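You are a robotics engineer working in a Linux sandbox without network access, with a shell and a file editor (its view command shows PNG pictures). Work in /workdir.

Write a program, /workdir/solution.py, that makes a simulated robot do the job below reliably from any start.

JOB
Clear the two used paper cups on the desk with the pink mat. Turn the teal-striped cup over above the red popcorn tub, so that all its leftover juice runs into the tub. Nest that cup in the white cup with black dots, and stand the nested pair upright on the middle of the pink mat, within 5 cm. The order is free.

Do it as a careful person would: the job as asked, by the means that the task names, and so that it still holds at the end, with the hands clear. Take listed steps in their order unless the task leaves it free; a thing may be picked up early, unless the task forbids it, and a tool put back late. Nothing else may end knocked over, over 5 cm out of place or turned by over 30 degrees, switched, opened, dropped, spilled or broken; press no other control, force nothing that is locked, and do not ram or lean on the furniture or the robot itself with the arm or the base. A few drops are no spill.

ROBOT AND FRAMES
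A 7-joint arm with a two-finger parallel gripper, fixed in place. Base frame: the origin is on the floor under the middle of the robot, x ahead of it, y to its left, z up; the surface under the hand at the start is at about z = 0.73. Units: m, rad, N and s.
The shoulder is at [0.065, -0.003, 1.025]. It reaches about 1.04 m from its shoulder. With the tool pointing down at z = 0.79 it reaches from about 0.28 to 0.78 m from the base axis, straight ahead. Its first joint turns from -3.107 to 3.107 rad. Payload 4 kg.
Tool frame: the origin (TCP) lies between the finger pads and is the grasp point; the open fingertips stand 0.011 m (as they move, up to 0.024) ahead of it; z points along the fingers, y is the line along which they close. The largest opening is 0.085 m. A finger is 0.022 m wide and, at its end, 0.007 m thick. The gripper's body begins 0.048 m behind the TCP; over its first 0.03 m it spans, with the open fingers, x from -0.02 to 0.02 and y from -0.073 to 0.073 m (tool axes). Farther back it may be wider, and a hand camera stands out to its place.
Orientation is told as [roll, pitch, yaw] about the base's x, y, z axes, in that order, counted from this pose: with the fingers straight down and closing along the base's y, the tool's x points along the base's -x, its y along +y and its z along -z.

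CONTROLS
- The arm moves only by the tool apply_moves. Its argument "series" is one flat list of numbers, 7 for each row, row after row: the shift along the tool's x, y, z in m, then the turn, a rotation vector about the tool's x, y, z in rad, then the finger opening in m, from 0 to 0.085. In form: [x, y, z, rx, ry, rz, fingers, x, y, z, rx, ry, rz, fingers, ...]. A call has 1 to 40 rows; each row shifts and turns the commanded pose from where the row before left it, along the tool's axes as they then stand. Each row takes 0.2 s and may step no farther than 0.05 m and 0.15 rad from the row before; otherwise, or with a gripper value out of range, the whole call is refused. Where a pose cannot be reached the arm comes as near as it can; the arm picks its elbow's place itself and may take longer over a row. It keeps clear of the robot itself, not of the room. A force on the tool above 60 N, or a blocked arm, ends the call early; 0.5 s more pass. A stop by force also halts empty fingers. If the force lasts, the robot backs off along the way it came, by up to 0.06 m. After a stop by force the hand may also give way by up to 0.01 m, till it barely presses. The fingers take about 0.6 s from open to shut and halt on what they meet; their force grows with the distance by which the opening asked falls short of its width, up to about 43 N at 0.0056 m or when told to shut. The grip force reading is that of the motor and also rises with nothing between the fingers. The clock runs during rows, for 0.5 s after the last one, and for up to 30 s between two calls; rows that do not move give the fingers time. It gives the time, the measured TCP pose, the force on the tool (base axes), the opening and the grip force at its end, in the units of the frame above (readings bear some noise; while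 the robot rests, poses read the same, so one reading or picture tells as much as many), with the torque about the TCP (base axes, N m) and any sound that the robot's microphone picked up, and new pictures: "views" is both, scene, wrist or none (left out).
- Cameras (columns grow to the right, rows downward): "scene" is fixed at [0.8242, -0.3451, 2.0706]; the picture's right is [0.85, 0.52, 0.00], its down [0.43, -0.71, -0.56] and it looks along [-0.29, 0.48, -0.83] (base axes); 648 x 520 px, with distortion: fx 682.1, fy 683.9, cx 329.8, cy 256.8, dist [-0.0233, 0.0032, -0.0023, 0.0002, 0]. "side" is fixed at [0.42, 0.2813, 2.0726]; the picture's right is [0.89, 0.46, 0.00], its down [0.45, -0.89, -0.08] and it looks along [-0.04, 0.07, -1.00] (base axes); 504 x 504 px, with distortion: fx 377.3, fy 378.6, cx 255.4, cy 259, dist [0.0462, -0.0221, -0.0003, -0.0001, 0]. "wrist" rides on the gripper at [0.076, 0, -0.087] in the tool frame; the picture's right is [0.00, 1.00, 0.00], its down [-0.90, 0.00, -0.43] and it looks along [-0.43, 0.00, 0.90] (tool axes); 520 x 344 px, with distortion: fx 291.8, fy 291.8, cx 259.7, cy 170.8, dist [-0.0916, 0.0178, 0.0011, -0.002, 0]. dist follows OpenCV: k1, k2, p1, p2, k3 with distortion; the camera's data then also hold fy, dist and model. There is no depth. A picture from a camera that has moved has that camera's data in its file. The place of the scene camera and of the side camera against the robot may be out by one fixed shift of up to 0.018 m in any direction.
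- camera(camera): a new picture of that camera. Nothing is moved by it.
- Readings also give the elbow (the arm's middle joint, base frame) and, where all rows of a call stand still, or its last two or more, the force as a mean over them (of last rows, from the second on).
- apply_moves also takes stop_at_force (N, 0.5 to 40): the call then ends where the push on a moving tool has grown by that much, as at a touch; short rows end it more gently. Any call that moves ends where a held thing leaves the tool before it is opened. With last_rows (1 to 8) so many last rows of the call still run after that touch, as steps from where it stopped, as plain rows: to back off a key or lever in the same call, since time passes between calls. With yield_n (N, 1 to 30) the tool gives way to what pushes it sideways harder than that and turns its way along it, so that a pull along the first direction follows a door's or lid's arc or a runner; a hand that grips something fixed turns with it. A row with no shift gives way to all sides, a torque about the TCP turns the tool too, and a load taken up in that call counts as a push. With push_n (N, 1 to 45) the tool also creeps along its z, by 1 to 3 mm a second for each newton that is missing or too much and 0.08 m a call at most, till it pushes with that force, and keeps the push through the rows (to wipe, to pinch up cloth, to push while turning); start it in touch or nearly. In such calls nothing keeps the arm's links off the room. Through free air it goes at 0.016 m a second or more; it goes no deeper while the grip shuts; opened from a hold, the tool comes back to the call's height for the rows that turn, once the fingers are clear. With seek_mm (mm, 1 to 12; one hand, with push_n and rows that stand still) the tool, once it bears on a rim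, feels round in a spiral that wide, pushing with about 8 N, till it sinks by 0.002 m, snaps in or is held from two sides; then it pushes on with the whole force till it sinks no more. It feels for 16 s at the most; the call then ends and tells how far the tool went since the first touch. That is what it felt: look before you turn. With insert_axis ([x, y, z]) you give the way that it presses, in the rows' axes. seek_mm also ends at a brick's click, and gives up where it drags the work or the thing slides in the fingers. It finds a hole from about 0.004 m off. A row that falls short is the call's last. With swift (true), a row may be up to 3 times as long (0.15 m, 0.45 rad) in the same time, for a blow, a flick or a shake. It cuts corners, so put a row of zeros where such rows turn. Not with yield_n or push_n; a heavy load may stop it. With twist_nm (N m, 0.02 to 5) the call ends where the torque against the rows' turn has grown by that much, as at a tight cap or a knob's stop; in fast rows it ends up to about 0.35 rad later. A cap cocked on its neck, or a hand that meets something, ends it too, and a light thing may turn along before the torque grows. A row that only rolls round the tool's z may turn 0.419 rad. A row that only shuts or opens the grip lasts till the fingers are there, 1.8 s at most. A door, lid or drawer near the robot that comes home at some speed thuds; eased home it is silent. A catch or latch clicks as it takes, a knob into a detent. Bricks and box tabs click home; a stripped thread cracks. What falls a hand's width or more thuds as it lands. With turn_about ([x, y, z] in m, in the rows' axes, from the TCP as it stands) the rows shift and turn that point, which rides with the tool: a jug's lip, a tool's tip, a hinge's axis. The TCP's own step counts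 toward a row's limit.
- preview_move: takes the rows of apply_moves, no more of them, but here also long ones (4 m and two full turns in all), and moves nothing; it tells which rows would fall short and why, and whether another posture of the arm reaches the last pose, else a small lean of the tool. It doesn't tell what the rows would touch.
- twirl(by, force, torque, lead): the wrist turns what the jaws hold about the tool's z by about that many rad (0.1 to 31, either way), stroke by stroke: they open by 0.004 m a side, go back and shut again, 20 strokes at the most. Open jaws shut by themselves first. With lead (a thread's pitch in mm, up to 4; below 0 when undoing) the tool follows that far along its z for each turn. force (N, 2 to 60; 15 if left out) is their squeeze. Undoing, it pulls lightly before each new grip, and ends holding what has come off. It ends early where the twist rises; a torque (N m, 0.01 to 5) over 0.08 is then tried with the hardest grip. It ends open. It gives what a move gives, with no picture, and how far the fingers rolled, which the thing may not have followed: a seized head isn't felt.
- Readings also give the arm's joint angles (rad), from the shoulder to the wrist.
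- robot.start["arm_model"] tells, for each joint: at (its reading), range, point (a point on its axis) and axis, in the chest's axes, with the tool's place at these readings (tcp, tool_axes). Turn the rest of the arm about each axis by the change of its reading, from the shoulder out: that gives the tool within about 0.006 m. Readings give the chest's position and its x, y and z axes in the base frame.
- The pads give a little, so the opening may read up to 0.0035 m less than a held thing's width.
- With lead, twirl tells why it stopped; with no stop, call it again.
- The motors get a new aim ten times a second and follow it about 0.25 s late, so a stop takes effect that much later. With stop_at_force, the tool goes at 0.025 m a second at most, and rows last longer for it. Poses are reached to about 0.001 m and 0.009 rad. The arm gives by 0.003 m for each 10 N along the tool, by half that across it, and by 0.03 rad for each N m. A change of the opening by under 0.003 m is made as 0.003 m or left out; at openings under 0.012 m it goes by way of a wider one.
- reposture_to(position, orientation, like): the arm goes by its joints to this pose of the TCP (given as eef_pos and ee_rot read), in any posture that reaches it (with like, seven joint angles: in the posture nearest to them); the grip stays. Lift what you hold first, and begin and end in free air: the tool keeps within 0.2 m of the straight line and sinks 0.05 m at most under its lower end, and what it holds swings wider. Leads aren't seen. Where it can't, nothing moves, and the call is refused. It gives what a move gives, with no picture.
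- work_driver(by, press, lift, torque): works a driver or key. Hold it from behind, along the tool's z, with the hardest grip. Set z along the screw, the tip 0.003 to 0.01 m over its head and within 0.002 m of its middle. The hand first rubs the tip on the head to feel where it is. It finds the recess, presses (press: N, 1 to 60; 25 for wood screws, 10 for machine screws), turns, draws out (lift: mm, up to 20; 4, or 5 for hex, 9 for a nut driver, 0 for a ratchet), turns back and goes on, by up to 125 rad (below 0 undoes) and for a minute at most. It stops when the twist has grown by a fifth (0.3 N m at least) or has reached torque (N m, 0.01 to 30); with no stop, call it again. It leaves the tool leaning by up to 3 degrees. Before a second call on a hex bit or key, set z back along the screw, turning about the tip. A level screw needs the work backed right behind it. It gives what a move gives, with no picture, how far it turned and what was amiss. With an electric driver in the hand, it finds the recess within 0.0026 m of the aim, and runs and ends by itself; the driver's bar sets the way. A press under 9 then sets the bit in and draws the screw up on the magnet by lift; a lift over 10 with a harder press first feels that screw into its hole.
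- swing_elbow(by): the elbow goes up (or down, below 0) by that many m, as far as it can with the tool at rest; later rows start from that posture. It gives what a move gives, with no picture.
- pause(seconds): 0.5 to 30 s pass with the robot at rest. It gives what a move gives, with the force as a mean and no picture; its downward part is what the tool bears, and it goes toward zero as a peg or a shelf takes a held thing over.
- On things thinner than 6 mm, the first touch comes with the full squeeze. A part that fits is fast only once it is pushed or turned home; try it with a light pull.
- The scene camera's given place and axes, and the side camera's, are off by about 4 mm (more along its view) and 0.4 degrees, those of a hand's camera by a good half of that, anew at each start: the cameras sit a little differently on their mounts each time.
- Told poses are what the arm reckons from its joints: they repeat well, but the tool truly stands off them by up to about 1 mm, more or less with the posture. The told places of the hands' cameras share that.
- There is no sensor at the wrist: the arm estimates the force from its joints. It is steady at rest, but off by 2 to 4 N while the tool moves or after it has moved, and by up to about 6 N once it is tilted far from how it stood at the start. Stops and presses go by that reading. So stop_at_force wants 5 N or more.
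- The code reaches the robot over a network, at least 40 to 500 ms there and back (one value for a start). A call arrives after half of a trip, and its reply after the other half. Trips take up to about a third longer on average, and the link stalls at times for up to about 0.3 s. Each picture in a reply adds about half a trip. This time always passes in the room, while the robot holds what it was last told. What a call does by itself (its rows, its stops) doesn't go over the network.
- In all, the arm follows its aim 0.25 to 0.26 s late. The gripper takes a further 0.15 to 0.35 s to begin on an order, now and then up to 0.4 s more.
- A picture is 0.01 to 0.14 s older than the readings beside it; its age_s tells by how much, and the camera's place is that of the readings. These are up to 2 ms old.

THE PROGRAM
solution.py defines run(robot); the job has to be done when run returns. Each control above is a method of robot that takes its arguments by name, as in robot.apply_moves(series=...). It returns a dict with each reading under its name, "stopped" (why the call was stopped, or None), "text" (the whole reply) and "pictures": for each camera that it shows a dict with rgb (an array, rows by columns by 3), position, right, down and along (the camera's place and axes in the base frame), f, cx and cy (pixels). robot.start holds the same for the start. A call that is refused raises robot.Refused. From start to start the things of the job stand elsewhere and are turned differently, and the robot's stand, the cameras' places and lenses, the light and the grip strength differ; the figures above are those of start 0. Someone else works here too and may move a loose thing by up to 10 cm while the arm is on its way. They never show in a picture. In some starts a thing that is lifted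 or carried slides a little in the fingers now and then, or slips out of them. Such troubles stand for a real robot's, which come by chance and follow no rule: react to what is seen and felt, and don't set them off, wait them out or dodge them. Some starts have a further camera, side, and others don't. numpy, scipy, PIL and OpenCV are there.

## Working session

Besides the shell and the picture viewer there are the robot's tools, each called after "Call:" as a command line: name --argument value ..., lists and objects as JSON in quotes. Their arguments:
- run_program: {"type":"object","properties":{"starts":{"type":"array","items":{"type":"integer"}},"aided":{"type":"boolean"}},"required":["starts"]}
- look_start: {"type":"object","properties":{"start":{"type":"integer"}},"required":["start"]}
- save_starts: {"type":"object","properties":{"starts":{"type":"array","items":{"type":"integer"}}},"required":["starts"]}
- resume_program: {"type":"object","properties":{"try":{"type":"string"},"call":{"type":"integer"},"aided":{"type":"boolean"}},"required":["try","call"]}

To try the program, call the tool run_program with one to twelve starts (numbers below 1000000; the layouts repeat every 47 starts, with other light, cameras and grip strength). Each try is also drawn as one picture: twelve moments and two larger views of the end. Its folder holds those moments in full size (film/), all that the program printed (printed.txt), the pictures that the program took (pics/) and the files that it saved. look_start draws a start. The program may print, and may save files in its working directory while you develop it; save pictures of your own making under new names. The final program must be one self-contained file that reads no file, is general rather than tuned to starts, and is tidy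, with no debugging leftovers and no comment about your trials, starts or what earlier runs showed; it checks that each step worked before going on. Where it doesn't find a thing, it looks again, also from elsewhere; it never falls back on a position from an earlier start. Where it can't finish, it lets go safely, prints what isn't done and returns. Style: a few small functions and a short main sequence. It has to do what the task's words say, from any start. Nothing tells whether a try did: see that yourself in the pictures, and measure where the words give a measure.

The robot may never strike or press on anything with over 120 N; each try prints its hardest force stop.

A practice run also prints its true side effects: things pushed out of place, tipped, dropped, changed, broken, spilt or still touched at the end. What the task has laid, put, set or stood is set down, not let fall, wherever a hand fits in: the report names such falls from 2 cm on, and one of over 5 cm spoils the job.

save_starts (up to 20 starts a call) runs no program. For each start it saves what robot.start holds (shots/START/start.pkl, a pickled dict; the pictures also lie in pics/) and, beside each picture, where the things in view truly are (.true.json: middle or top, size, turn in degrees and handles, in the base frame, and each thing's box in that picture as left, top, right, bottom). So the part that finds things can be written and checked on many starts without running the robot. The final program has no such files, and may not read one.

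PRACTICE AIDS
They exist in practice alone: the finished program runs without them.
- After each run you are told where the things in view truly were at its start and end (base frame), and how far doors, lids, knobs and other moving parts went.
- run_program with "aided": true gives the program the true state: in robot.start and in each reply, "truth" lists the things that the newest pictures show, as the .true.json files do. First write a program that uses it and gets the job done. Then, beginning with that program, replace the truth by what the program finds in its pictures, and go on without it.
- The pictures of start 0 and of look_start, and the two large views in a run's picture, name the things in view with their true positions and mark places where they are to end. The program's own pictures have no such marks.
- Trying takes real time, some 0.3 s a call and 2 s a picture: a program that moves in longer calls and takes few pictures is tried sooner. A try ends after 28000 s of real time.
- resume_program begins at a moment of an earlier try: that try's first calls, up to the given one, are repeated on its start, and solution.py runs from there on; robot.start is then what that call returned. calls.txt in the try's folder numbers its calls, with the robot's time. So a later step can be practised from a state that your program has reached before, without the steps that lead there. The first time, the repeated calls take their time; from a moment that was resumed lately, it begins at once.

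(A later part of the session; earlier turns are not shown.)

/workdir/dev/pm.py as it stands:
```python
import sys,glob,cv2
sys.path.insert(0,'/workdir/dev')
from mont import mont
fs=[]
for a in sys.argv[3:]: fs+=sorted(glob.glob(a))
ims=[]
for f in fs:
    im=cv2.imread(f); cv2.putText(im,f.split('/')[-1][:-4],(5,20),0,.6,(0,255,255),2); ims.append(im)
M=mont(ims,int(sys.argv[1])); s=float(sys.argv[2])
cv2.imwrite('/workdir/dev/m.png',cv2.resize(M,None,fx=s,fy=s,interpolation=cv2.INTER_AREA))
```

```bash
cd /workdir && wc -l dev/*.py && cat dev/main.py
```

```text
    10 dev/chair.py
    14 dev/ev.py
    34 dev/exp_grip.py
    71 dev/lib0.py
   654 dev/main.py
   590 dev/main_v1.py
   650 dev/main_v2.py
    18 dev/mont.py
   142 dev/motion.py
    10 dev/pm.py
     7 dev/pp.py
    17 dev/rec.py
    17 dev/t1.py
    31 dev/t10.py
    19 dev/t11.py
    19 dev/t12.py
    15 dev/t2.py
    27 dev/t3.py
    14 dev/t4.py
    34 dev/t5.py
    20 dev/t6.py
    26 dev/t7.py
    15 dev/t8.py
    20 dev/t9.py
    71 dev/vision.py
    48 dev/wrap.py
  2593 total
"""Empty the teal-striped cup into the popcorn tub and nest it in the dotted cup on the middle of the pink mat."""
import cv2
import numpy as np
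from scipy.spatial.transform import Rotation

UP = np.array([0.0, 0.0, 1.0])
FLAT = np.array([1.0, 1.0, 0.0])

# The things (m), each known by the centre of its top rim. In the pair, a band of the teal cup stands out.
DESK_Z, MAT_Z, MAT_SIZE = 0.73, 0.733, (0.50, 0.72)
CUP_R, CUP_FOOT_R, CUP_H, BAND = 0.0375, 0.027, 0.07, 0.025
RADIUS = {"teal": CUP_R, "dotted": CUP_R, "pair": CUP_R, "tub": 0.0645}
HEIGHT = {"teal": CUP_H, "dotted": CUP_H, "pair": CUP_H + BAND, "tub": 0.11}
NAME = {"teal": "the teal cup", "dotted": "the dotted cup", "pair": "the nested pair", "tub": "the tub"}
WORKSPACE, WORKSPACE_R = np.array([0.4, 0.1, 0.0]), 0.85

# The arm: link lengths, the joint ranges that plans keep to, and the hand as balls (x, y, z, radius; tool frame).
SHOULDER, UPPER_ARM, FOREARM, HAND = np.array([0.06, 0.0, 1.025]), 0.421, 0.314, 0.309
JOINT_LOW = np.array([-2.9, -2.0, -1.0, 0.55, -2.6, -1.85, -2.8])
JOINT_HIGH = np.array([2.9, 2.0, 1.0, 2.38, 2.6, 1.85, 2.8])
BALLS = np.array([(x, side * y, z, r) for side in (-1, 1) for x, y, z, r in [
    (0, .046, .003, .012), (0, .05, -.022, .015), (0, .055, -.06, .021), (0, .035, -.09, .025),
    (.076, .005, -.1, .025), (.06, .025, -.16, .025), (0, 0, -.1, .04), (0, 0, -.14, .046),
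    (0, 0, -.19, .048), (0, 0, -.25, .05), (0, 0, -.31, .055)]])
TOOL_DOWN = np.diag([-1.0, 1.0, -1.0])
HEADINGS = np.radians(np.arange(-180, 180, 6))
TRAVEL_Z, OPEN, AJAR = 0.96, 0.085, 0.036

# A cup is pinched by its wall, with the lower corners of the pads: the fingers' pitch, the corners' place in the
# tool frame and their depth under the rim, and the slope of the wall.
PITCH, CORNER, BITE, TAPER = np.radians(40), np.array([-0.011, 0.0, 0.024]), 0.015, (CUP_R - CUP_FOOT_R) / CUP_H
SIDES = (-1, 1)


class Trouble(Exception):
    """A step did not work out."""


# ---------------------------------------------------------------- geometry and planning

def turn(vector):
    return Rotation.from_rotvec(vector).as_matrix()


def ahead(heading):
    return np.array([np.cos(heading), np.sin(heading), 0.0])


def bearing(vector):
    return np.arctan2(vector[1], vector[0])


def apart(a, b):
    return np.linalg.norm((a - b)[:2])


def at_height(point, z):
    return np.array([point[0], point[1], z])


def facing(heading, pitch, roll=0.0):
    """Tool axes with the fingers towards heading, pitched down, and the hand camera on top."""
    return Rotation.from_euler("ZYZ", [heading, np.pi / 2 + pitch, roll + np.pi]).as_matrix()


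def joints(p, R):
    """Joint angles of the elbow-up posture for a tool pose."""
    roll = np.arctan2(-R[2, 1], R[2, 0])
    d = p - HAND * R[:, 2] - SHOULDER
    bend = np.arccos(np.clip((d @ d - UPPER_ARM ** 2 - FOREARM ** 2) / (2 * UPPER_ARM * FOREARM), -1, 1))
    lean = np.arctan2(np.hypot(*d[:2]), d[2]) - np.arctan2(FOREARM * np.sin(bend), UPPER_ARM + FOREARM * np.cos(bend))
    forearm = Rotation.from_euler("ZY", [bearing(d), lean + bend]).as_matrix()
    wrist = forearm.T @ R @ turn((np.pi - roll) * UP)
    a, b, c = np.arctan2(wrist[1, 2], wrist[0, 2]), np.arccos(wrist[2, 2]), np.arctan2(wrist[2, 1], -wrist[2, 0])
    if abs(c) > np.pi / 2:
        a, b, c = a - np.pi * np.sign(a), -b, c - np.pi * np.sign(c)
    return np.array([bearing(d), lean, 0.0, bend, -a, b, -c - roll])


def clearance(way, obstacles):
    """The least gap between the hand, at the poses of a way, and upright things given as (rim, radius)."""
    balls = np.array([p + BALLS[:, :3] @ R.T for p, R in way])
    gaps = [np.hypot(np.maximum(np.linalg.norm((balls - rim) * FLAT, axis=2) - radius, 0),
                     np.maximum(balls[..., 2] - rim[2], 0)) - BALLS[:, 3] for rim, radius in obstacles]
    return np.min(gaps, initial=1.0)


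def best_way(ways, obstacles, open_side):
    """The key of the way that is in easy reach, clears the obstacles and keeps the wrist to the open side."""
    def cost(way):
        q = np.array([joints(p, R) for p, R in way])
        excess = np.maximum(JOINT_LOW - q, q - JOINT_HIGH).max()
        gap = clearance(way, obstacles)
        return (30 * max(excess, 0) + 2 * max(excess + 0.15, 0) + 300 * max(0.012 - gap, 0) + 25 * max(0.05 - gap, 0)
                + 0.25 * np.abs(q[:, 4]).max() + 0.2 * way[-1][1][:, 2] @ open_side)
    return min(ways, key=lambda key: cost(ways[key]))


def pinch(rim, heading, side):
    """The pose that holds an upright cup by its left (side 1) or right (side -1) wall."""
    lean = turn(-side * TAPER * ahead(heading))
    R = lean @ facing(heading, PITCH)
    wall_top = rim + side * (CUP_R - 0.002) * ahead(heading + np.pi / 2)
    return wall_top - BITE * lean[:, 2] + 0.0025 * ahead(heading) - R @ CORNER, R


def held_cup(R, side):
    """The offset of a pinched cup's rim from the TCP, and its axis, with the tool at axes R."""
    p, level = pinch(np.zeros(3), 0.0, side)
    return -R @ level.T @ p, R @ level.T @ UP


def pick_way(rim, heading, side):
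    """Poses to take a cup: look at it, close in, pinch it, lift it."""
    p, R = pinch(rim, heading, side)
    places = (at_height(p - 0.15 * ahead(heading), TRAVEL_Z), p - 0.06 * ahead(heading) + 0.04 * UP,
              p, at_height(p, TRAVEL_Z))
    return [(place, R) for place in places]


def nest_way(rim, heading, side):
    """Poses to nest the held cup: see the other cup beyond it, hover, seat it."""
    above, R = pinch(rim + (CUP_H + 0.018) * UP, heading, side)
    return [(above - 0.18 * ahead(heading), R), (above, R), pinch(rim + (BAND + 0.002) * UP, heading, side)]


def pour_way(tub, heading, side, step=5):
    """Poses to see the tub, then to roll the held cup upside down, its lip over the tub's middle and just clear of it."""
    level, way = pinch(tub, heading, side)[1], []
    for roll in np.radians(range(0, 171, step)):
        raised = np.interp(roll, np.radians((15, 170)), (0, PITCH + np.radians(15)))
        R = turn(-raised * ahead(heading + np.pi / 2)) @ level @ turn(side * roll * UP)
        rim, up = held_cup(R, side)
        tipping = ahead(bearing(up) if roll else heading - side * np.pi / 2)
        slope = tipping * up[2] - UP * np.hypot(*up[:2])
        lip, foot = rim + CUP_R * slope, rim - CUP_H * up + CUP_FOOT_R * slope
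        lowest = min(lip[2], foot[2], (BALLS[:, :3] @ R[2] - BALLS[:, 3]).min())
        way.append((tub - 0.012 * tipping - lip * FLAT + (0.02 - lowest) * UP, R))
    return [(way[0][0] - 0.17 * ahead(heading) + 0.03 * UP, level)] + way


# ---------------------------------------------------------------- vision

def colours(pic, points):
    """The picture's colours at a grid of base-frame points; NaN outside of it."""
    x, y, z = np.moveaxis((points - pic["position"]) @ np.c_[pic["right"], pic["down"], pic["along"]], -1, 0)
    x, y = x / np.maximum(z, 1e-3), y / np.maximum(z, 1e-3)
    k1, k2, p1, p2, k3 = pic.get("dist", np.zeros(5))
    s = np.minimum(x * x + y * y, 2.0)
    k = 1 + s * (k1 + s * (k2 + s * k3))
    u = pic["cx"] + pic["f"] * (x * k + 2 * p1 * x * y + p2 * (s + 2 * x * x))
    v = pic["cy"] + pic.get("fy", pic["f"]) * (y * k + 2 * p2 * x * y + p1 * (s + 2 * y * y))
    rows, columns = pic["rgb"].shape[:2]
    rgb = cv2.remap(pic["rgb"].astype(np.float32) + 1, u.astype(np.float32), v.astype(np.float32), cv2.INTER_LINEAR)
    rgb[(s >= 2) | (u < 0) | (u > columns - 1) | (v < 0) | (v > rows - 1)] = np.nan
    return rgb


def grid(centre, half, cell):
    steps = cell * np.arange(-round(half / cell), round(half / cell) + 1)
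    x, y = np.meshgrid(steps, steps)
    return centre + np.dstack([x, y, 0 * x])


def circles(pic, centre, reach, radius, cell):
    """Yields (place, score from 0 to 1) of level circles of a radius within reach of centre, the clearest first."""
    points = grid(centre, reach + radius + 5 * cell, cell)
    top_view = np.log(cv2.GaussianBlur(colours(pic, points), (0, 0), 0.8) + 20)
    top_view = top_view @ np.float32([[1, 1.5, 1], [1, -1.5, 1], [1, 0, -2]]) / 2
    slope = np.nan_to_num(cv2.Sobel(top_view, -1, 1, 0) + 1j * cv2.Sobel(top_view, -1, 0, 1)) / 8
    edge = (slope ** 2).sum(2) / ((abs(slope) ** 2).sum(2) + 0.03 ** 2)
    x, y, _ = np.moveaxis(grid(np.zeros(3), radius + 4 * cell, cell), -1, 0)
    ring = np.exp(-((np.hypot(x, y) - radius) / max(cell, 0.0015)) ** 2)
    ring = ring / ring.sum() * np.exp(2j * np.arctan2(y, x))
    score = cv2.filter2D(edge.real, -1, ring.real) + cv2.filter2D(edge.imag, -1, ring.imag)
    score[np.linalg.norm(points - centre, axis=2) > reach] = 0
    while score.max() > 0:
        peak = np.unravel_index(score.argmax(), score.shape)
        yield points[peak], score[peak]
        score[np.linalg.norm(points - points[peak], axis=2) < 1.4 * radius] = 0


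def wall(pic, rim, radius, angles, depths):
    """Red, green and blue samples of a tapered wall; angle 0 is the side towards the camera."""
    angle, depth = np.meshgrid(bearing(pic["position"] - rim) + np.linspace(*angles, 36), np.linspace(*depths, 12))
    r = radius - depth * TAPER
    rgb = colours(pic, rim + np.dstack([r * np.cos(angle), r * np.sin(angle), -depth])).reshape(-1, 3)
    return rgb[np.isfinite(rgb[:, 0])].T


def is_red(r, g, b):
    return (r > 1.33 * np.maximum(g, b)) & (b > 0.8 * g)


def reds_only(pic):
    """The picture with all that is red in one flat colour, and the rest black."""
    red = is_red(*np.moveaxis(cv2.GaussianBlur(pic["rgb"] + 8.0, (0, 0), 1), -1, 0))
    return {**pic, "rgb": red[..., None] * np.array([255, 0, 0])}


def looks_like(pic, kind, rim):
    """Whether the walls under a rim have the colours of that kind of thing."""
    if kind == "tub":
        red = is_red(*wall(pic, rim, RADIUS[kind] - 0.005, (-np.pi, np.pi), (0, 0.008)))
        return red.size > 100 and red.mean() > 0.25
    inside = wall(pic, rim, CUP_R, (np.pi - 0.8, np.pi + 0.8), (0.005, 0.018))
    band = wall(pic, rim, CUP_R, (-0.8, 0.8), (0.005, BAND - 0.005))
    body = wall(pic, rim - (HEIGHT[kind] - CUP_H) * UP, CUP_R, (-0.8, 0.8), (0.015, 0.06))
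    slant = apart(pic["position"], rim) / (pic["position"] - rim)[2]
    if slant < 0.26 or min(inside.shape[1], band.shape[1], body.shape[1]) < 200:
        return False
    paper = np.median(inside, axis=1)
    if paper.min() < 0.7 * paper.max() or paper.max() < 70:
        return False
    teal_band, teal_body = (np.mean(g / r > 1.1 * max(paper[1] / paper[0], 1)) for r, g, _ in (band, body))
    shade = body.sum(0)
    dotted = teal_body < 0.02 and (slant < 0.45 or np.percentile(shade, 3) < 0.85 * np.median(shade))
    return {"teal": teal_body > 0.1, "dotted": dotted, "pair": dotted and teal_band > 0.1}[kind]


def spot(pic, kind, centre, reach, least, possible=lambda rim: True):
    """The rim of the clearest thing of that kind within reach of centre, or None."""
    for rim, score in circles(pic, centre, reach, RADIUS[kind], 0.003):
        if score < least:
            return None
        if possible(rim) and looks_like(pic, kind, rim):
            return next(circles(pic, rim, 0.005, RADIUS[kind], 0.0007), (rim,))[0]


def pink_area(pic, points):
    r, g, b = np.moveaxis(cv2.GaussianBlur(colours(pic, points), (0, 0), 1), -1, 0)
    pink = (r + b > 2.2 * g) & (r > 1.05 * g) & (b > 0.9 * g) & (g > 60) & (r < 1.7 * g)
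    return cv2.morphologyEx(pink.astype(np.uint8), cv2.MORPH_OPEN, np.ones((7, 7)))


def mat_corners(pics):
    """The corners of the mat from as few of the pictures as show its whole extent, or None."""
    points, pink = grid(at_height(WORKSPACE, MAT_Z), 1.2, 0.004), 0
    for pic in pics:
        pink = pink | pink_area(pic, points)
        count, labels, stats, _ = cv2.connectedComponentsWithStats(pink)
        pieces = sorted(range(1, count), key=lambda i: -stats[i, cv2.CC_STAT_AREA])
        for n in range(1, min(len(pieces), 3) + 1):
            box = cv2.minAreaRect(np.float32(points[np.isin(labels, pieces[:n])][:, :2]))
            if np.allclose(sorted(box[1]), MAT_SIZE, atol=0.035):
                return cv2.boxPoints(box)


def finger_offset(pic, p, R):
    """How far to the side the hand camera shows the fingers' plane of symmetry."""
    y, z = np.meshgrid(np.linspace(-0.07, 0.07, 281), np.linspace(-0.025, 0.01, 36))
    shade = np.log(colours(pic, p + np.dstack([0 * y, y, z]) @ R.T).sum(2))
    mirrored = -sum(np.convolve(row, row) for row in np.nan_to_num(np.gradient(shade, axis=1)))
    return 0.00025 * (mirrored[280 - 32:280 + 33].argmax() - 32)


def has_juice(pic, rim):
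    r, g, b = np.moveaxis(colours(pic, grid(rim - 0.06 * UP, 0.016, 0.002)), -1, 0)
    return np.mean((b < 0.45 * r) & (r > g)) > 0.2


def close_circle(pic, centre, radius, cell):
    """Place and score of a circle so close to the camera that its apparent size is uncertain."""
    found = [next(circles(pic, centre, 0.025, radius * scale, cell), (centre, 0)) for scale in (0.93, 0.965, 1)]
    return max(found, key=lambda circle: circle[1])


def held_offset(pic, expected):
    """How far the held, empty cup hangs off its expected rim, from its rim and its floor; None if it hangs askew."""
    rim, _ = close_circle(pic, expected, CUP_R, 0.002)
    floor, score = close_circle(pic, expected - (CUP_H - 0.004) * UP, CUP_FOOT_R, 0.0015)
    print('held', np.round(1000*(rim-expected)[:2]), np.round(1000*(floor-expected)[:2]), round(float(_),2), round(float(score),2))
    if score > 0.4 and apart(rim, floor) < 0.012:
        return ((rim + 2 * floor) / 3 - expected) * FLAT


# ---------------------------------------------------------------- the robot

class Arm:
    """Moves the tool through base-frame poses (position, axes)."""

    def __init__(self, robot):
        self.robot, self.reading, self.opening = robot, robot.start, OPEN
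        self.held, self.side, self.offsets = None, 1, []

    def pose(self):
        turned = Rotation.from_euler("xyz", self.reading["ee_rot"]).as_matrix()
        return np.array(self.reading["eef_pos"]), turned @ TOOL_DOWN

    def held_rim(self):
        p, R = self.pose()
        return p + held_cup(R, self.side)[0]

    def picture(self, camera="wrist"):
        pic = self.robot.camera(camera=camera)["pictures"][camera]
        if camera != "wrist":
            return pic
        if not self.held:
            self.offsets.append(finger_offset(pic, *self.pose()))
        return {**pic, "position": pic["position"] - np.median(self.offsets) * np.asarray(pic["right"])}
< truncated lines 329-336 >
...) < 0.0007 and not self.reading["stopped"]:
                return

    def gripping(self):
        return self.reading["width"] > 0.002 and self.reading["finger_force"] > 1

    def check_grip(self):
        if self.held and (self.reading["stopped"] or not self.gripping()):
            self.fingers(self.opening)
            if not self.gripping():
                self.held = None
                raise Trouble("the cup slipped out of the fingers")

    def follow(self, way, step=0.045, angle=0.13):
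        """Goes through the poses in straight steps; raises Trouble if stopped, or if a held cup is lost."""
        (p, R), steps = self.pose(), []
        for q, Q in way:
            spin = Rotation.from_matrix(R.T @ Q).as_rotvec()
            n = int(np.ceil(max(np.linalg.norm(q - p) / step, np.linalg.norm(spin) / angle, 1)))
            steps += [(p + (q - p) * i / n, R @ turn(spin * i / n)) for i in range(1, n + 1)]
            p, R = q, Q
        for _ in range(6):
            (p, R), rows = self.pose(), []
            for q, Q in steps[:40]:
                rows += [*R.T @ (q - p), *Rotation.from_matrix(R.T @ Q).as_rotvec(), self.opening]
                p, R = q, Q
            self.reading = self.robot.apply_moves(series=[float(x) for x in rows])
            stop, (p, R) = self.reading["stopped"], self.pose()
            misses = [np.linalg.norm(q - p) + 0.1 * np.linalg.norm(Q - R) for q, Q in steps[:40]]
            self.check_grip()
            if stop and "left the tool" in stop:
                steps = steps[int(np.argmin(misses)):]
            elif stop or misses[-1] > 0.015:
                raise Trouble(f"the arm did not get there ({stop})")
            else:
                steps = steps[40:]
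            if not steps:
                return
        raise Trouble("the move was stopped again and again")

    def rise(self):
        """Goes straight up to travel height and levels a held cup."""
        p, R = self.pose()
        high = at_height(p, max(p[2], TRAVEL_Z))
        tipped = self.held and held_cup(R, self.side)[1][2] < 0.99
        if high[2] > p[2] + 0.005 or tipped:
            self.follow([(high, R), (high, pinch(p, bearing(R[:, 2]), self.side)[1] if tipped else R)], step=0.03)

    def swing(self, p, R):
        """Goes by the joints to a pose in the elbow-up posture. Returns whether the arm found a way."""
        try:
            self.reading = self.robot.reposture_to(
                position=p.tolist(), like=joints(p, R).tolist(),
                orientation=Rotation.from_matrix(R @ TOOL_DOWN).as_euler("xyz").tolist())
        except self.robot.Refused:
            return False
        self.check_grip()
        return not self.reading["stopped"]

    def travel(self, p, R):
        """Goes over everything to a pose, the wrist on an arc round the shoulder, in hops that keep the hand level."""
        def polar(p, R):
            wrist = p - HAND * R[:, 2] - SHOULDER
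            off = (bearing(R[:, 2]) - bearing(wrist) + np.pi) % (2 * np.pi) - np.pi
            return np.array([np.hypot(*wrist[:2]), bearing(wrist), off, np.arcsin(-R[2, 2]),
                             np.arctan2(R[2, 1], R[2, 0]), max(p[2], TRAVEL_Z)])
        self.rise()
        way = []
        for reach, azimuth, off, pitch, roll, z in np.linspace(polar(*self.pose()), polar(p, R), 40):
            Q = facing(azimuth + off, pitch, -roll)
            way.append((at_height(SHOULDER + reach * ahead(azimuth) + HAND * Q[:, 2], z), Q))
        for pose, following in zip(way, way[1:] + [None]):
            hop = 0.7 if self.held else 1.4
            if following is None or np.abs(joints(*following) - self.reading["joint angles"]).max() > hop:
                if not self.swing(*pose):
                    self.follow([pose], step=0.025)
        self.follow([(p, R)], step=0.025)

    def take_posture(self, azimuth):
        """Brings the arm from any posture to the elbow-up one, high over the desk."""
        for offset, z in ((0, 1.1), (0, 1.2), (0.4, 1.15), (-0.4, 1.15)):
            if self.swing(at_height(0.7 * ahead(azimuth + offset), z), facing(azimuth + offset, 0.5)):
                return
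        raise Trouble("the arm finds no way to its working posture")


class Desk:
    """Where the things are, as last seen; None for a thing that is in the hand or has to be searched for."""

    def __init__(self, arm):
        self.arm, self.at, self.corners = arm, dict.fromkeys(("teal", "dotted", "tub")), None
        self.bias, self.open_side, self.poured = np.zeros(3), np.zeros(3), False

    def views(self, fixed=True):
        """Yields pictures of the desk: from the fixed cameras, then from the hand, sweeping over it."""
        for camera in ("scene", "side"):
            if fixed and camera in self.arm.robot.start["pictures"]:
                yield self.arm.picture(camera)
        for azimuth in (0.3, 0.85, 1.3, -0.25, -0.8):
            for reach, pitch in ((0.5, 1.1), (0.66, 0.7)):
                self.arm.rise()
                if self.arm.swing(at_height(reach * ahead(azimuth), 1.12), facing(azimuth, pitch)):
                    yield self.arm.picture()

    def search(self, kind, fixed=True):
        centre, self.at[kind] = at_height(WORKSPACE, DESK_Z + HEIGHT[kind]), None
        for pic in self.views(fixed):
            rim = spot(pic, kind, centre, WORKSPACE_R, 0.5 if fixed else 0.7, self.on_desk)
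            if rim is not None:
                self.at[kind] = self.standing(kind, rim)
                return
        raise Trouble(f"{NAME[kind]} is nowhere to be seen standing")

    def survey(self):
        """Finds whatever is not known."""
        if self.corners is None:
            self.corners = mat_corners(self.views())
        if self.corners is None:
            raise Trouble("the pink mat is nowhere to be seen")
        for kind in self.at:
            if self.at[kind] is None:
                self.search(kind)
        self.open_side = ahead(bearing(self.at["tub"] - self.middle()))

    def middle(self):
        return at_height(self.corners.mean(0) + self.bias[:2], MAT_Z)

    def on_desk(self, place):
        """Whether a place lies behind the desk's front edge, along which the mat runs."""
        across = min(np.diff(self.corners[:3], axis=0), key=np.linalg.norm)
        across = ahead(bearing(across * np.sign(across @ self.middle()[:2])))
        return (place - self.middle()) @ across > -MAT_SIZE[0] / 2 - 0.07

    def standing(self, kind, place):
        """The rim of a thing that stands at a place, on the mat or on the bare desk."""
        on_mat = cv2.pointPolygonTest(self.corners, (place - self.bias)[:2].tolist(), False) > 0
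        return at_height(place, (MAT_Z if on_mat else DESK_Z) + HEIGHT[kind])

    def look(self):
        """Follows things that were moved and learns the scene camera's bias. Returns the kinds the hand camera saw."""
        wrist, scene = self.arm.picture(), self.arm.picture("scene")
        corners = mat_corners([scene])
        if corners is not None:
            self.corners = corners
        seen = set()
        for kind, rim in self.at.items():
            if rim is None:
                continue
            near, far = spot(wrist, kind, rim, 0.13, 0.55), spot(scene, kind, rim, 0.13, 0.58)
            if near is not None:
                seen.add(kind)
                self.at[kind] = self.standing(kind, near)
                if far is not None and apart(near, far) < 0.04:
                    self.bias = near - far
            elif far is not None and apart(far + self.bias, rim) > 0.025:
                self.at[kind] = self.standing(kind, far + self.bias)
        return seen

    def obstacles(self, but=None):
        return [(rim, RADIUS[kind]) for kind, rim in self.at.items() if kind != but and rim is not None]

    def plan(self, way_to, rim, sides, but=None):
        """The heading and side of the best way to a rim."""
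        ways = {(heading, side): way_to(rim, heading, side) for heading in HEADINGS for side in sides}
        return best_way(ways, self.obstacles(but), self.open_side)

    def free_place(self):
        """A place on the mat that is off its middle, in easy reach and away from the other things."""
        def worth(place):
            gaps = [apart(place, rim) - radius for rim, radius in self.obstacles()]
            return min([0.12] + gaps) - 0.3 * abs(np.hypot(*place[:2]) - 0.6) - 0.02 * bearing(place)
        return max((self.middle() + 0.19 * ahead(heading) for heading in HEADINGS), key=worth)


# ---------------------------------------------------------------- handling

def approach(arm, desk, kind, way_to, sides):
    """Goes to the start of a way to a thing, until the thing is seen there and the way is clear.
    Returns the way's heading and side."""
    for misses in range(6):
        expected = desk.at[kind]
        choice = desk.plan(way_to, expected, sides, kind)
        way = way_to(expected, *choice)
        room = min(clearance(way, desk.obstacles(kind)) - 0.004, 0.03)
        arm.travel(*way[0])
        seen = kind in desk.look()
        way = way_to(desk.at[kind], *choice)
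        if apart(desk.at[kind], expected) > 0.03 or clearance(way, desk.obstacles(kind)) < room:
            continue
        if seen:
            return choice
        if arm.held:
            break
        desk.search(kind, fixed=misses % 2 == 0)
    desk.at[kind] = None
    raise Trouble(f"{NAME[kind]} was not where it seemed to be")


def pick(arm, desk, kind, heading, side):
    """Pinches the wall of an approached cup, once it is seen to stand still, and lifts it."""
    expected, arm.opening = desk.at[kind], AJAR
    arm.follow(pick_way(expected, heading, side)[1:2], step=0.03)
    rim, score = close_circle(arm.picture(), expected, CUP_R, 0.003)
    print('near', np.round(1000*(rim-expected)[:2]), round(float(score),2))
    if score < 0.45 or apart(rim, expected) > 0.008:
        raise Trouble(f"{NAME[kind]} has moved")
    rim = close_circle(arm.picture(), rim, CUP_R, 0.001)[0]
    p, R = pinch(rim, heading, side)
    arm.follow([(p + 0.02 * UP - 0.01 * ahead(heading), R), (p, R)], step=0.02)
    arm.fingers(0.0)
    if not arm.gripping():
        raise Trouble(f"the fingers did not take {NAME[kind]}")
    arm.held, arm.side, desk.at[kind] = kind, side, None
    arm.follow([(p + 0.015 * UP, R)], step=0.008)


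def let_go(arm):
    arm.held = None
    arm.fingers(AJAR)
    p, R = arm.pose()
    arm.follow([(p + 0.04 * UP, R)], step=0.02)


def set_down(arm, desk, place):
    """Stands the held cup at a place."""
    kind, rim = arm.held, desk.standing(arm.held, place)
    *_, (p, R), above = pick_way(rim + 0.001 * UP, *desk.plan(pick_way, rim, [arm.side]))
    arm.travel(*above)
    arm.follow([(p + 0.02 * UP, R)], step=0.03)
    arm.follow([(p, R)], step=0.007)
    desk.at[kind] = rim
    let_go(arm)


def centre(arm, desk, kind):
    """Stands a cup on the middle of the mat, unless it is seen to stand there."""
    for _ in range(3):
        choice = approach(arm, desk, kind, pick_way, SIDES)
        if apart(desk.at[kind], desk.middle()) < 0.025:
            return
        pick(arm, desk, kind, *choice)
        set_down(arm, desk, desk.middle())
    raise Trouble(f"{NAME[kind]} does not stay on the middle of the mat")


def rough_pour_way(tub, heading, side):
    return pour_way(tub, heading, side, step=34)


def pour(arm, desk):
    """Turns the held cup over above the tub, once the tub is seen under its lip."""
    choice = approach(arm, desk, "tub", rough_pour_way, [arm.side])
    _, *way = pour_way(desk.at["tub"], *choice)
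    for part in (way[:1], way[1:5], way[5:9]):
        arm.follow(part, step=0.025, angle=0.1)
        pic = arm.picture()
        found, score = next(circles(reds_only(pic), desk.at["tub"], 0.12, RADIUS["tub"], 0.003), (0, 0))
        print('tub', np.round(1000*(found-desk.at["tub"])[:2]), round(float(score),2))
    arm.follow(way[9:24], step=0.02, angle=0.05)
    arm.picture()
    arm.follow(way[24:] + way[-1:] * 12, step=0.02, angle=0.1)
    arm.picture()
    arm.follow(way[::-2])
    if has_juice(arm.picture(), arm.held_rim()):
        raise Trouble("there is still juice in the teal cup")


def nest(arm, desk):
    """Lowers the held cup into the dotted one, allowing for how it hangs in the fingers, and lets go."""
    choice = approach(arm, desk, "dotted", nest_way, [arm.side])
    _, (above, R), (inside, _) = nest_way(desk.at["dotted"], *choice)
    for places, step in (([above], 0.03), ([above, inside], 0.008)):
        offset = held_offset(arm.picture(), arm.held_rim())
        if offset is None:
            raise Trouble("the teal cup has tipped in the fingers")
        arm.follow([(place - offset, R) for place in places], step=step)
    let_go(arm)


# ---------------------------------------------------------------- the job

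def get_ready(arm, desk):
    """find the things and take up a working posture"""
    arm.take_posture(bearing(desk.at["dotted"]))


def centre_dotted(arm, desk):
    """stand the dotted cup on the middle of the mat"""
    centre(arm, desk, "dotted")


def empty_and_nest(arm, desk):
    """pour the juice into the tub and nest the teal cup in the dotted one"""
    sides = SIDES if desk.poured else desk.plan(rough_pour_way, desk.at["tub"], SIDES, "tub")[1:]
    pick(arm, desk, "teal", *approach(arm, desk, "teal", pick_way, sides))
    if not desk.poured:
        pour(arm, desk)
        desk.poured = True
    nest(arm, desk)
    desk.at = {"pair": desk.standing("pair", desk.at["dotted"]), "tub": desk.at["tub"]}
    try:
        approach(arm, desk, "pair", pick_way, SIDES)
    except Trouble:
        desk.at = {"teal": None, "dotted": None, "tub": desk.at["tub"]}
        raise


def centre_pair(arm, desk):
    """leave the nested pair on the middle of the mat"""
    p, R = arm.pose()
    arm.follow([(p + 0.08 * UP, R)])


def make_safe(arm, desk):
    """Stands down what is held and takes the open hand up out of the way."""
    if arm.held:
        set_down(arm, desk, desk.free_place())
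    elif arm.opening < AJAR:
        let_go(arm)
    arm.rise()


def attempt(step, arm, desk, tries=3):
    """Runs a step until it works, looking anew for lost things in between. Returns whether it worked."""
    for _ in range(tries):
        try:
            make_safe(arm, desk)
            desk.survey()
            step(arm, desk)
            return True
        except (Trouble, arm.robot.Refused) as trouble:
            print(f"{step.__name__}: {trouble}")
    return False


def run(robot):
    arm = Arm(robot)
    desk = Desk(arm)
    steps = [get_ready, centre_dotted, empty_and_nest, centre_pair]
    while steps and attempt(steps[0], arm, desk):
        steps.pop(0)
    if steps:
        try:
            make_safe(arm, desk)
        except (Trouble, robot.Refused) as trouble:
            print(f"make_safe: {trouble}")
    print("Not done: " + "; ".join(step.__doc__ for step in steps) if steps else "Done.")
```

```bash
cd /workdir && cat dev/wrap.py dev/rec.py dev/pp.py dev/ev.py && ls runs
```

```text
# ================= development logging only
import pickle as _pk, sys as _sys
_run = run
class _Log:
    def __init__(s, robot):
        s._r = robot; s.start = robot.start; s.Refused = robot.Refused; s.rec = []; s.n = 0; s.f = open('trace.txt', 'w'); s.last = None; s.T = None; s.off = None
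    def __getattr__(s, name):
        def call(**k):
            r = getattr(s._r, name)(**k); s.n += 1
            fr = _sys._getframe(1); st = []
            while fr and fr.f_code.co_name not in ('run', 'attempt'): st.append(fr.f_code.co_name); fr = fr.f_back
            line = '%d %s %s' % (s.n, '/'.join(st[::-1]), k.get('camera', len(k.get('series', [])) // 7))
            if 'eef_pos' in r:
                s.last = r
                line += ' t%.1f %s w%.1f f%.1f Fz%.0f' % (r['time_s'], np.round(r['eef_pos'], 3).tolist(), 1000 * r['width'], r['finger_force'], r['ft_force'][2])
            snap = False
            if 'truth' in r:
                T = ' '.join('%s%s/%d' % (t['name'][:1], t['centre'], t['tilt']) for t in r['truth'] if t['name'] in ('treat cup', 'popcorn tub'))
                cups = [t for t in r['truth'] if t['name'] == 'treat cup']
                if _D and _D[0].arm.held and cups and s.last:
                    p = np.array(s.last['eef_pos']); R = Rotation.from_euler('xyz', s.last['ee_rot']).as_matrix() @ TOOL_DOWN
                    t = min(cups, key=lambda t: np.linalg.norm(t['centre'] - p))
                    o, up = held_cup(R, _D[0].arm.side); off = 1000 * pinch(p, 0., _D[0].arm.side)[1] @ R.T @ (t['centre'] - p - o + .035 * up)
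                    line += ' H%s/%d' % (np.round(off).astype(int).tolist(), t['tilt'])
                    snap = name != 'camera' and (s.off is None or np.linalg.norm(off - s.off) > 3)
                    if snap: s.off = off
                else:
                    s.off = None
                    if T != s.T: line += ' T:' + T
                    s.T = T
            if r.get('stopped'): line += ' STOP ' + r['stopped'][:60]
            line += ''.join(' ##' + x for x in r['text'].split('\n') if 'sound' in x or 'heard' in x or 'short' in x)
            if 'eef_pos' in r: line += ' |q%s el%s' % (np.round(r['joint angles'], 1).tolist(), np.round(r['elbow'], 2).tolist())
            s.f.write(line + '\n'); s.f.flush()
            s.rec.append((s.n, name, '/'.join(st[::-1]), {a: b for a, b in r.items() if a != 'pictures'}, dict(_D[0].at) if _D else {}, list(r.get('pictures', {}))))
            if snap: s.camera(camera='wrist')
            return r
        return call
_D = []
_init = Desk.__init__
def _i(s, arm): _init(s, arm); _D.append(s)
Desk.__init__ = _i
def run(robot):
    r = _Log(robot)
    try: _run(r)
    finally: _pk.dump(r.rec, open('rec.pkl', 'wb'))
import sys,pickle,json,glob,os
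sys.path.insert(0,'/workdir/dev')
from main import *
def load(run):
    """yields (n, where, camera, pic, last reading, truth, belief)"""
    rec=pickle.load(open(run+'/rec.pkl','rb'))
    files=sorted(f for f in glob.glob(run+'/pics/*.json') if 'true' not in f and not os.path.basename(f).startswith('000'))
    last=None;i=0
    for n,name,where,r,at,cams in rec:
        if 'eef_pos' in r: last=r
        for c in cams:
            while not files[i].endswith('_'+c+'.json'): i+=1
            f=files[i];i+=1
            pic={k:(np.array(v) if isinstance(v,list) else v) for k,v in json.load(open(f)).items()}
            pic['rgb']=cv2.imread(f[:-5]+'.png')[:,:,::-1].copy(); pic['file']=f[:-5]+'.png'
            yield n,where,c,pic,last,r.get('truth'),at
def pose(l): return np.array(l['eef_pos']),Rotation.from_euler('xyz',l['ee_rot']).as_matrix()@TOOL_DOWN
from rec import *
import sys,os
fs=[]
for a in sys.argv[3:]:
    run,ns=a.split(':'); ns=[int(x) for x in ns.split(',')]
    fs+=[pic['file'] for n,w,c,pic,l,T,at in load('/workdir/runs/'+run) if n in ns]
os.system('python3 /workdir/dev/pm.py %s %s '%tuple(sys.argv[1:3])+' '.join(fs))
import pickle,sys,numpy as np,re
for run in sys.argv[1:]:
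    L=open(run+'/trace.txt').read().split('\n'); prev=None; t0=None; out=[]; last=None
    for l in L:
        m=re.search(r' t([\d.]+) (\[.*?\]) w([\d.]+) f([\d.]+).* H(\[.*?\])/(\d+)',l)
        if m:
            H=np.array(eval(m[5])); t=float(m[1])
            if prev is None: t0=t; out.append('\n   grip t%.0f H%s f%s:'%(t,m[5],m[4]))
            elif np.abs(H-prev).max()>=4 or 'STOP' in l or '##' in l:
                w=l.split(' ')[1].split('/'); out.append('#%s[+%.0f..%.0fs %s z%.2f H%s/%s w%s f%s%s]'%(l.split(' ')[0],last-t0,t-t0,'/'.join(w[-3:]),eval(m[2])[2],m[5].replace(' ',''),m[6],m[3],m[4],' STOP'*('STOP' in l)))
            prev=H; last=t
        elif ' H[' not in l and prev is not None:
            out.append('end +%.0f'%(last-t0)); prev=None
    print(run,' '.join(out))
002_start0
003_start0
004_start0
005_start0
006_start0
007_start0
007_start4
008_start0
008_start4
009_start4
010_start0
010_start1
010_start2
010_start3
011_start3
012_start0
013_start1
014_start10
014_start11
014_start12
014_start13
014_start14
014_start3
014_start4
014_start5
014_start6
014_start7
014_start8
014_start9
015_start10
016_start10
017_start10
018_start10
019_start10
```

```bash
cd /workdir && sed -n 322,345p dev/main.py && cat dev/main.py dev/wrap.py > solution.py && python3 -c "import ast;ast.parse(open('solution.py').read())" && cat dev/exp_grip.py
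```

```text
        """Goes through the poses in straight steps; raises Trouble if stopped, or if a held cup is lost."""
        (p, R), steps = self.pose(), []
        for q, Q in way:
            spin = Rotation.from_matrix(R.T @ Q).as_rotvec()
            n = int(np.ceil(max(np.linalg.norm(q - p) / step, np.linalg.norm(spin) / angle, 1)))
            steps += [(p + (q - p) * i / n, R @ turn(spin * i / n)) for i in range(1, n + 1)]
            p, R = q, Q
        for _ in range(6):
            (p, R), rows = self.pose(), []
            for q, Q in steps[:40]:
                rows += [*R.T @ (q - p), *Rotation.from_matrix(R.T @ Q).as_rotvec(), self.opening]
                p, R = q, Q
            self.reading = self.robot.apply_moves(series=[float(x) for x in rows])
            stop, (p, R) = self.reading["stopped"], self.pose()
            misses = [np.linalg.norm(q - p) + 0.1 * np.linalg.norm(Q - R) for q, Q in steps[:40]]
            self.check_grip()
            if stop and "left the tool" in stop:
                steps = steps[int(np.argmin(misses)):]
            elif stop or misses[-1] > 0.015:
                raise Trouble(f"the arm did not get there ({stop})")
            else:
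                steps = steps[40:]
            if not steps:
                return

def run(robot):
    arm = Arm(robot)
    r = robot.camera(camera='scene')
    p, R = arm.pose(); h = bearing(R[:,2])
    def cup(r):
        return min((t for t in r['truth'] if t['name']=='treat cup'), key=lambda t: np.linalg.norm(np.array(t['centre'])-arm.pose()[0]))
    def st(tag):
        t = cup(arm.reading); q, Q = arm.pose()
        off = 1000*turn(-bearing(Q[:,1])*UP+np.pi/2*UP) @ (t['centre']-q)
        print(tag, 't%.1f' % arm.reading['time_s'], np.round(off).astype(int).tolist(), t['tilt'], 'w%.1f f%.1f' % (1000*arm.reading['width'], arm.reading['finger_force']), 'STOP' if arm.reading['stopped'] else '')
        if np.linalg.norm(off) > 120: raise SystemExit
    rim = np.array(cup(r)['centre']) + .035*UP
    if MODE == 'rim':
        p = p + 0.016*UP; arm.follow([(p, R)], step=.01); arm.fingers(0.0685)
    elif MODE == 'pinch':
        arm.follow([(p + .08*UP, R)], step=.02)
        R = facing(h, np.radians(89)); R = turn(-0.15*ahead(h)) @ R
        p = rim + 0.0355*ahead(h+np.pi/2) + 0.004*UP
        arm.opening = 0.03
        arm.follow([(p + .06*UP, R), (p, R)], step=.02); arm.fingers(0.0)
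    else:
        arm.fingers(SQUEEZE)
    st('gripped')
    try:
        p0 = p + .03*UP; p = at_height(p*(.85 if MODE=="pinch" else 1), TRAVEL_Z); arm.follow([(p0, R), (p, R)], step=.03); st("up")
        for i in range(14):
            T = turn((0.0 if i % 2 else 0.45)*UP)
            q, Q = SHOULDER + T @ (p - SHOULDER), T @ R
            if MODE in ('slow','pinch'): arm.follow([(q, Q)], step=.03)
            else: arm.swing(q, Q)
            st('move%d' % i)
    except SystemExit: pass
    except Trouble as e: print(e); 
```

Call:
run_program --starts '[0,3]' --aided true

```text
start 0: the program ran to its end; ended at 146 s after 88 calls; force stops 0; side effects: none; picture: runs/020_start0/film.png
truly, at the start (base frame, m): treat cup middle [0.553, 0.295, 0.765], turned 139.0 degrees; popcorn tub middle [0.544, 0.071, 0.785], turned 32.0 degrees; treat cup middle [0.693, 0.51, 0.765], turned 59.0 degrees; pink desk mat middle [0.216, 0.654, 0.731], turned 47.0 degrees
truly, at the end (base frame, m): treat cup middle [0.214, 0.651, 0.794], turned 146.0 degrees; popcorn tub middle [0.544, 0.071, 0.785], turned 32.0 degrees; treat cup middle [0.214, 0.651, 0.768], turned 94.0 degrees; pink desk mat middle [0.216, 0.654, 0.731], turned 47.0 degrees
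near [0. 0.] 0.79
near [0. 0.] 0.82
tub [-3.  3.] 0.12
tub [0. 6.] 0.3
tub [6. 6.] 0.16
held [-2.  0.] [-9.  6.] 0.42 0.49
held [-2.  2.] [-11.   9.] 0.46 0.52
Done.

start 3: the program ran to its end; ended at 147 s after 88 calls; force stops 0; side effects: treat cup tipped; picture: runs/020_start3/film.png
truly, at the start (base frame, m): treat cup middle [0.473, -0.132, 0.765], turned 79.0 degrees; popcorn tub middle [0.382, -0.438, 0.785], turned 13.0 degrees; treat cup middle [0.65, -0.306, 0.765], turned -167.0 degrees; pink desk mat middle [0.495, 0.279, 0.731], turned -179.0 degrees
truly, at the end (base frame, m): treat cup middle [0.473, -0.132, 0.765], turned 79.0 degrees; popcorn tub middle [0.382, -0.438, 0.785], turned 13.0 degrees; treat cup middle [0.682, -0.133, 0.763], turned 177.0 degrees; pink desk mat middle [0.495, 0.279, 0.731], turned -179.0 degrees
near [0. 3.] 0.82
centre_dotted: the cup slipped out of the fingers
centre_dotted: the dotted cup is nowhere to be seen standing
centre_dotted: the dotted cup is nowhere to be seen standing
Not done: stand the dotted cup on the middle of the mat; pour the juice into the tub and nest the teal cup in the dotted one; leave the nested pair on the middle of the mat
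```

```bash
cd /workdir && python3 dev/ev.py runs/020_start0 runs/020_start3; cut -d'|' -f1 runs/020_start3/trace.txt | head -40 | cut -c1-220
```

```text
runs/020_start0 
   grip t22 H[1, -1, 2] f40.9: end +29 
   grip t81 H[-1, 1, 2] f40.7: #77[+45..48s empty_and_nest/nest/follow z0.85 H[-2,5,8]/13 w5.8 f40.5] end +48
runs/020_start3 
   grip t25 H[-1, -2, 2] f20.5: #19[+2..4s set_down/travel/swing z0.96 H[12,5,-152]/82 w0.0 f16.5 STOP] #21[+4..5s swing/check_grip/fingers z0.96 H[15,9,-152]/82 w0.0 f17.2] end +6
1 survey/mat_corners/views/picture scene T:t[0.473, -0.132, 0.765]/0 p[0.382, -0.438, 0.785]/0 t[0.65, -0.306, 0.765]/0
2 survey/search/views/picture scene
3 survey/search/views/picture scene
4 survey/search/views/picture scene
5 get_ready/take_posture/swing 0 t12.3 [0.633, -0.298, 1.1] w85.1 f0.0 Fz-4 
6 centre_dotted/centre/approach/travel/swing 0 t16.4 [0.48, -0.282, 0.96] w85.1 f0.0 Fz1 
7 centre_dotted/centre/approach/travel/follow 1 t17.1 [0.481, -0.283, 0.96] w85.1 f0.1 Fz1 
8 centre_dotted/centre/approach/look/picture wrist
9 centre_dotted/centre/approach/look/picture scene
10 centre_dotted/centre/pick/follow 5 t19.8 [0.575, -0.277, 0.849] w36.5 f0.0 Fz-2 
11 centre_dotted/centre/pick/picture wrist
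12 centre_dotted/centre/pick/picture wrist
13 centre_dotted/centre/pick/follow 5 t21.8 [0.634, -0.27, 0.809] w36.5 f0.1 Fz1 
14 centre_dotted/centre/pick/fingers 4 t23.6 [0.634, -0.27, 0.809] w5.6 f21.1 Fz-1 T:t[0.473, -0.132, 0.765]/0 p[0.382, -0.438, 0.785]/0 t[0.647, -0.307, 0.767]/4 
15 centre_dotted/centre/pick/fingers 1 t24.4 [0.634, -0.27, 0.809] w5.6 f20.8 Fz-1 
16 centre_dotted/centre/pick/follow 2 t25.3 [0.633, -0.269, 0.823] w5.6 f20.5 Fz-2 H[-1, -2, 2]/4 
17 centre_dotted/centre/pick/follow/call wrist H[-1, -2, 2]/4
18 centre_dotted/centre/set_down/travel/rise/follow 6 t27.3 [0.633, -0.27, 0.961] w5.6 f20.4 Fz-1 H[0, -1, 1]/4 
19 centre_dotted/centre/set_down/travel/swing 0 t28.9 [0.65, -0.111, 0.958] w0.0 f16.5 Fz-2 H[12, 5, -152]/82 STOP the held thing left the tool; the commanded pose is now the  ##heard: thud 
20 centre_dotted/centre/set_down/travel/swing/call wrist H[12, 5, -152]/82
21 centre_dotted/centre/set_down/travel/swing/check_grip/fingers 4 t30.4 [0.649, -0.115, 0.958] w0.0 f17.2 Fz-2 H[15, 9, -152]/82 
22 centre_dotted/centre/set_down/travel/swing/check_grip/fingers/call wrist H[15, 9, -152]/82
23 centre_dotted/centre/set_down/travel/swing/check_grip/fingers 1 t31.3 [0.649, -0.115, 0.958] w0.0 f16.6 Fz-2 H[15, 9, -152]/82 
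24 make_safe/let_go/fingers 4 t33.3 [0.649, -0.115, 0.958] w36.0 f0.0 Fz-2 T:t[0.473, -0.132, 0.765]/0 p[0.382, -0.438, 0.785]/0 t[0.682, -0.133, 0.763]/82 
25 make_safe/let_go/fingers 1 t34.0 [0.649, -0.115, 0.958] w36.0 f0.1 Fz-2 
26 make_safe/let_go/follow 3 t35.2 [0.65, -0.116, 0.999] w36.0 f0.2 Fz-2 
27 survey/search/views/picture scene
28 centre_dotted/centre/approach/travel/swing 0 t39.0 [0.754, 0.209, 0.97] w36.0 f0.1 Fz-2 
29 centre_dotted/centre/approach/travel/swing 0 t48.8 [0.753, 0.222, 0.97] w36.0 f0.1 Fz-0 
30 centre_dotted/centre/approach/travel/swing 0 t53.2 [0.729, 0.36, 0.96] w36.0 f0.1 Fz2 
31 centre_dotted/centre/approach/travel/follow 1 t54.0 [0.73, 0.36, 0.96] w36.0 f0.0 Fz0 
32 centre_dotted/centre/approach/look/picture wrist
33 centre_dotted/centre/approach/look/picture scene
34 centre_dotted/centre/approach/search/views/picture scene
35 centre_dotted/centre/approach/travel/swing 0 t57.5 [0.729, 0.36, 0.96] w36.0 f0.1 Fz-1 
36 centre_dotted/centre/approach/travel/follow 1 t58.2 [0.729, 0.359, 0.96] w36.0 f0.0 Fz-1 
37 centre_dotted/centre/approach/look/picture wrist
38 centre_dotted/centre/approach/look/picture scene
39 centre_dotted/centre/approach/search/views/swing 0 t62.6 [0.478, 0.148, 1.12] w36.0 f0.1 Fz1 
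40 centre_dotted/centre/approach/search/views/picture wrist
```

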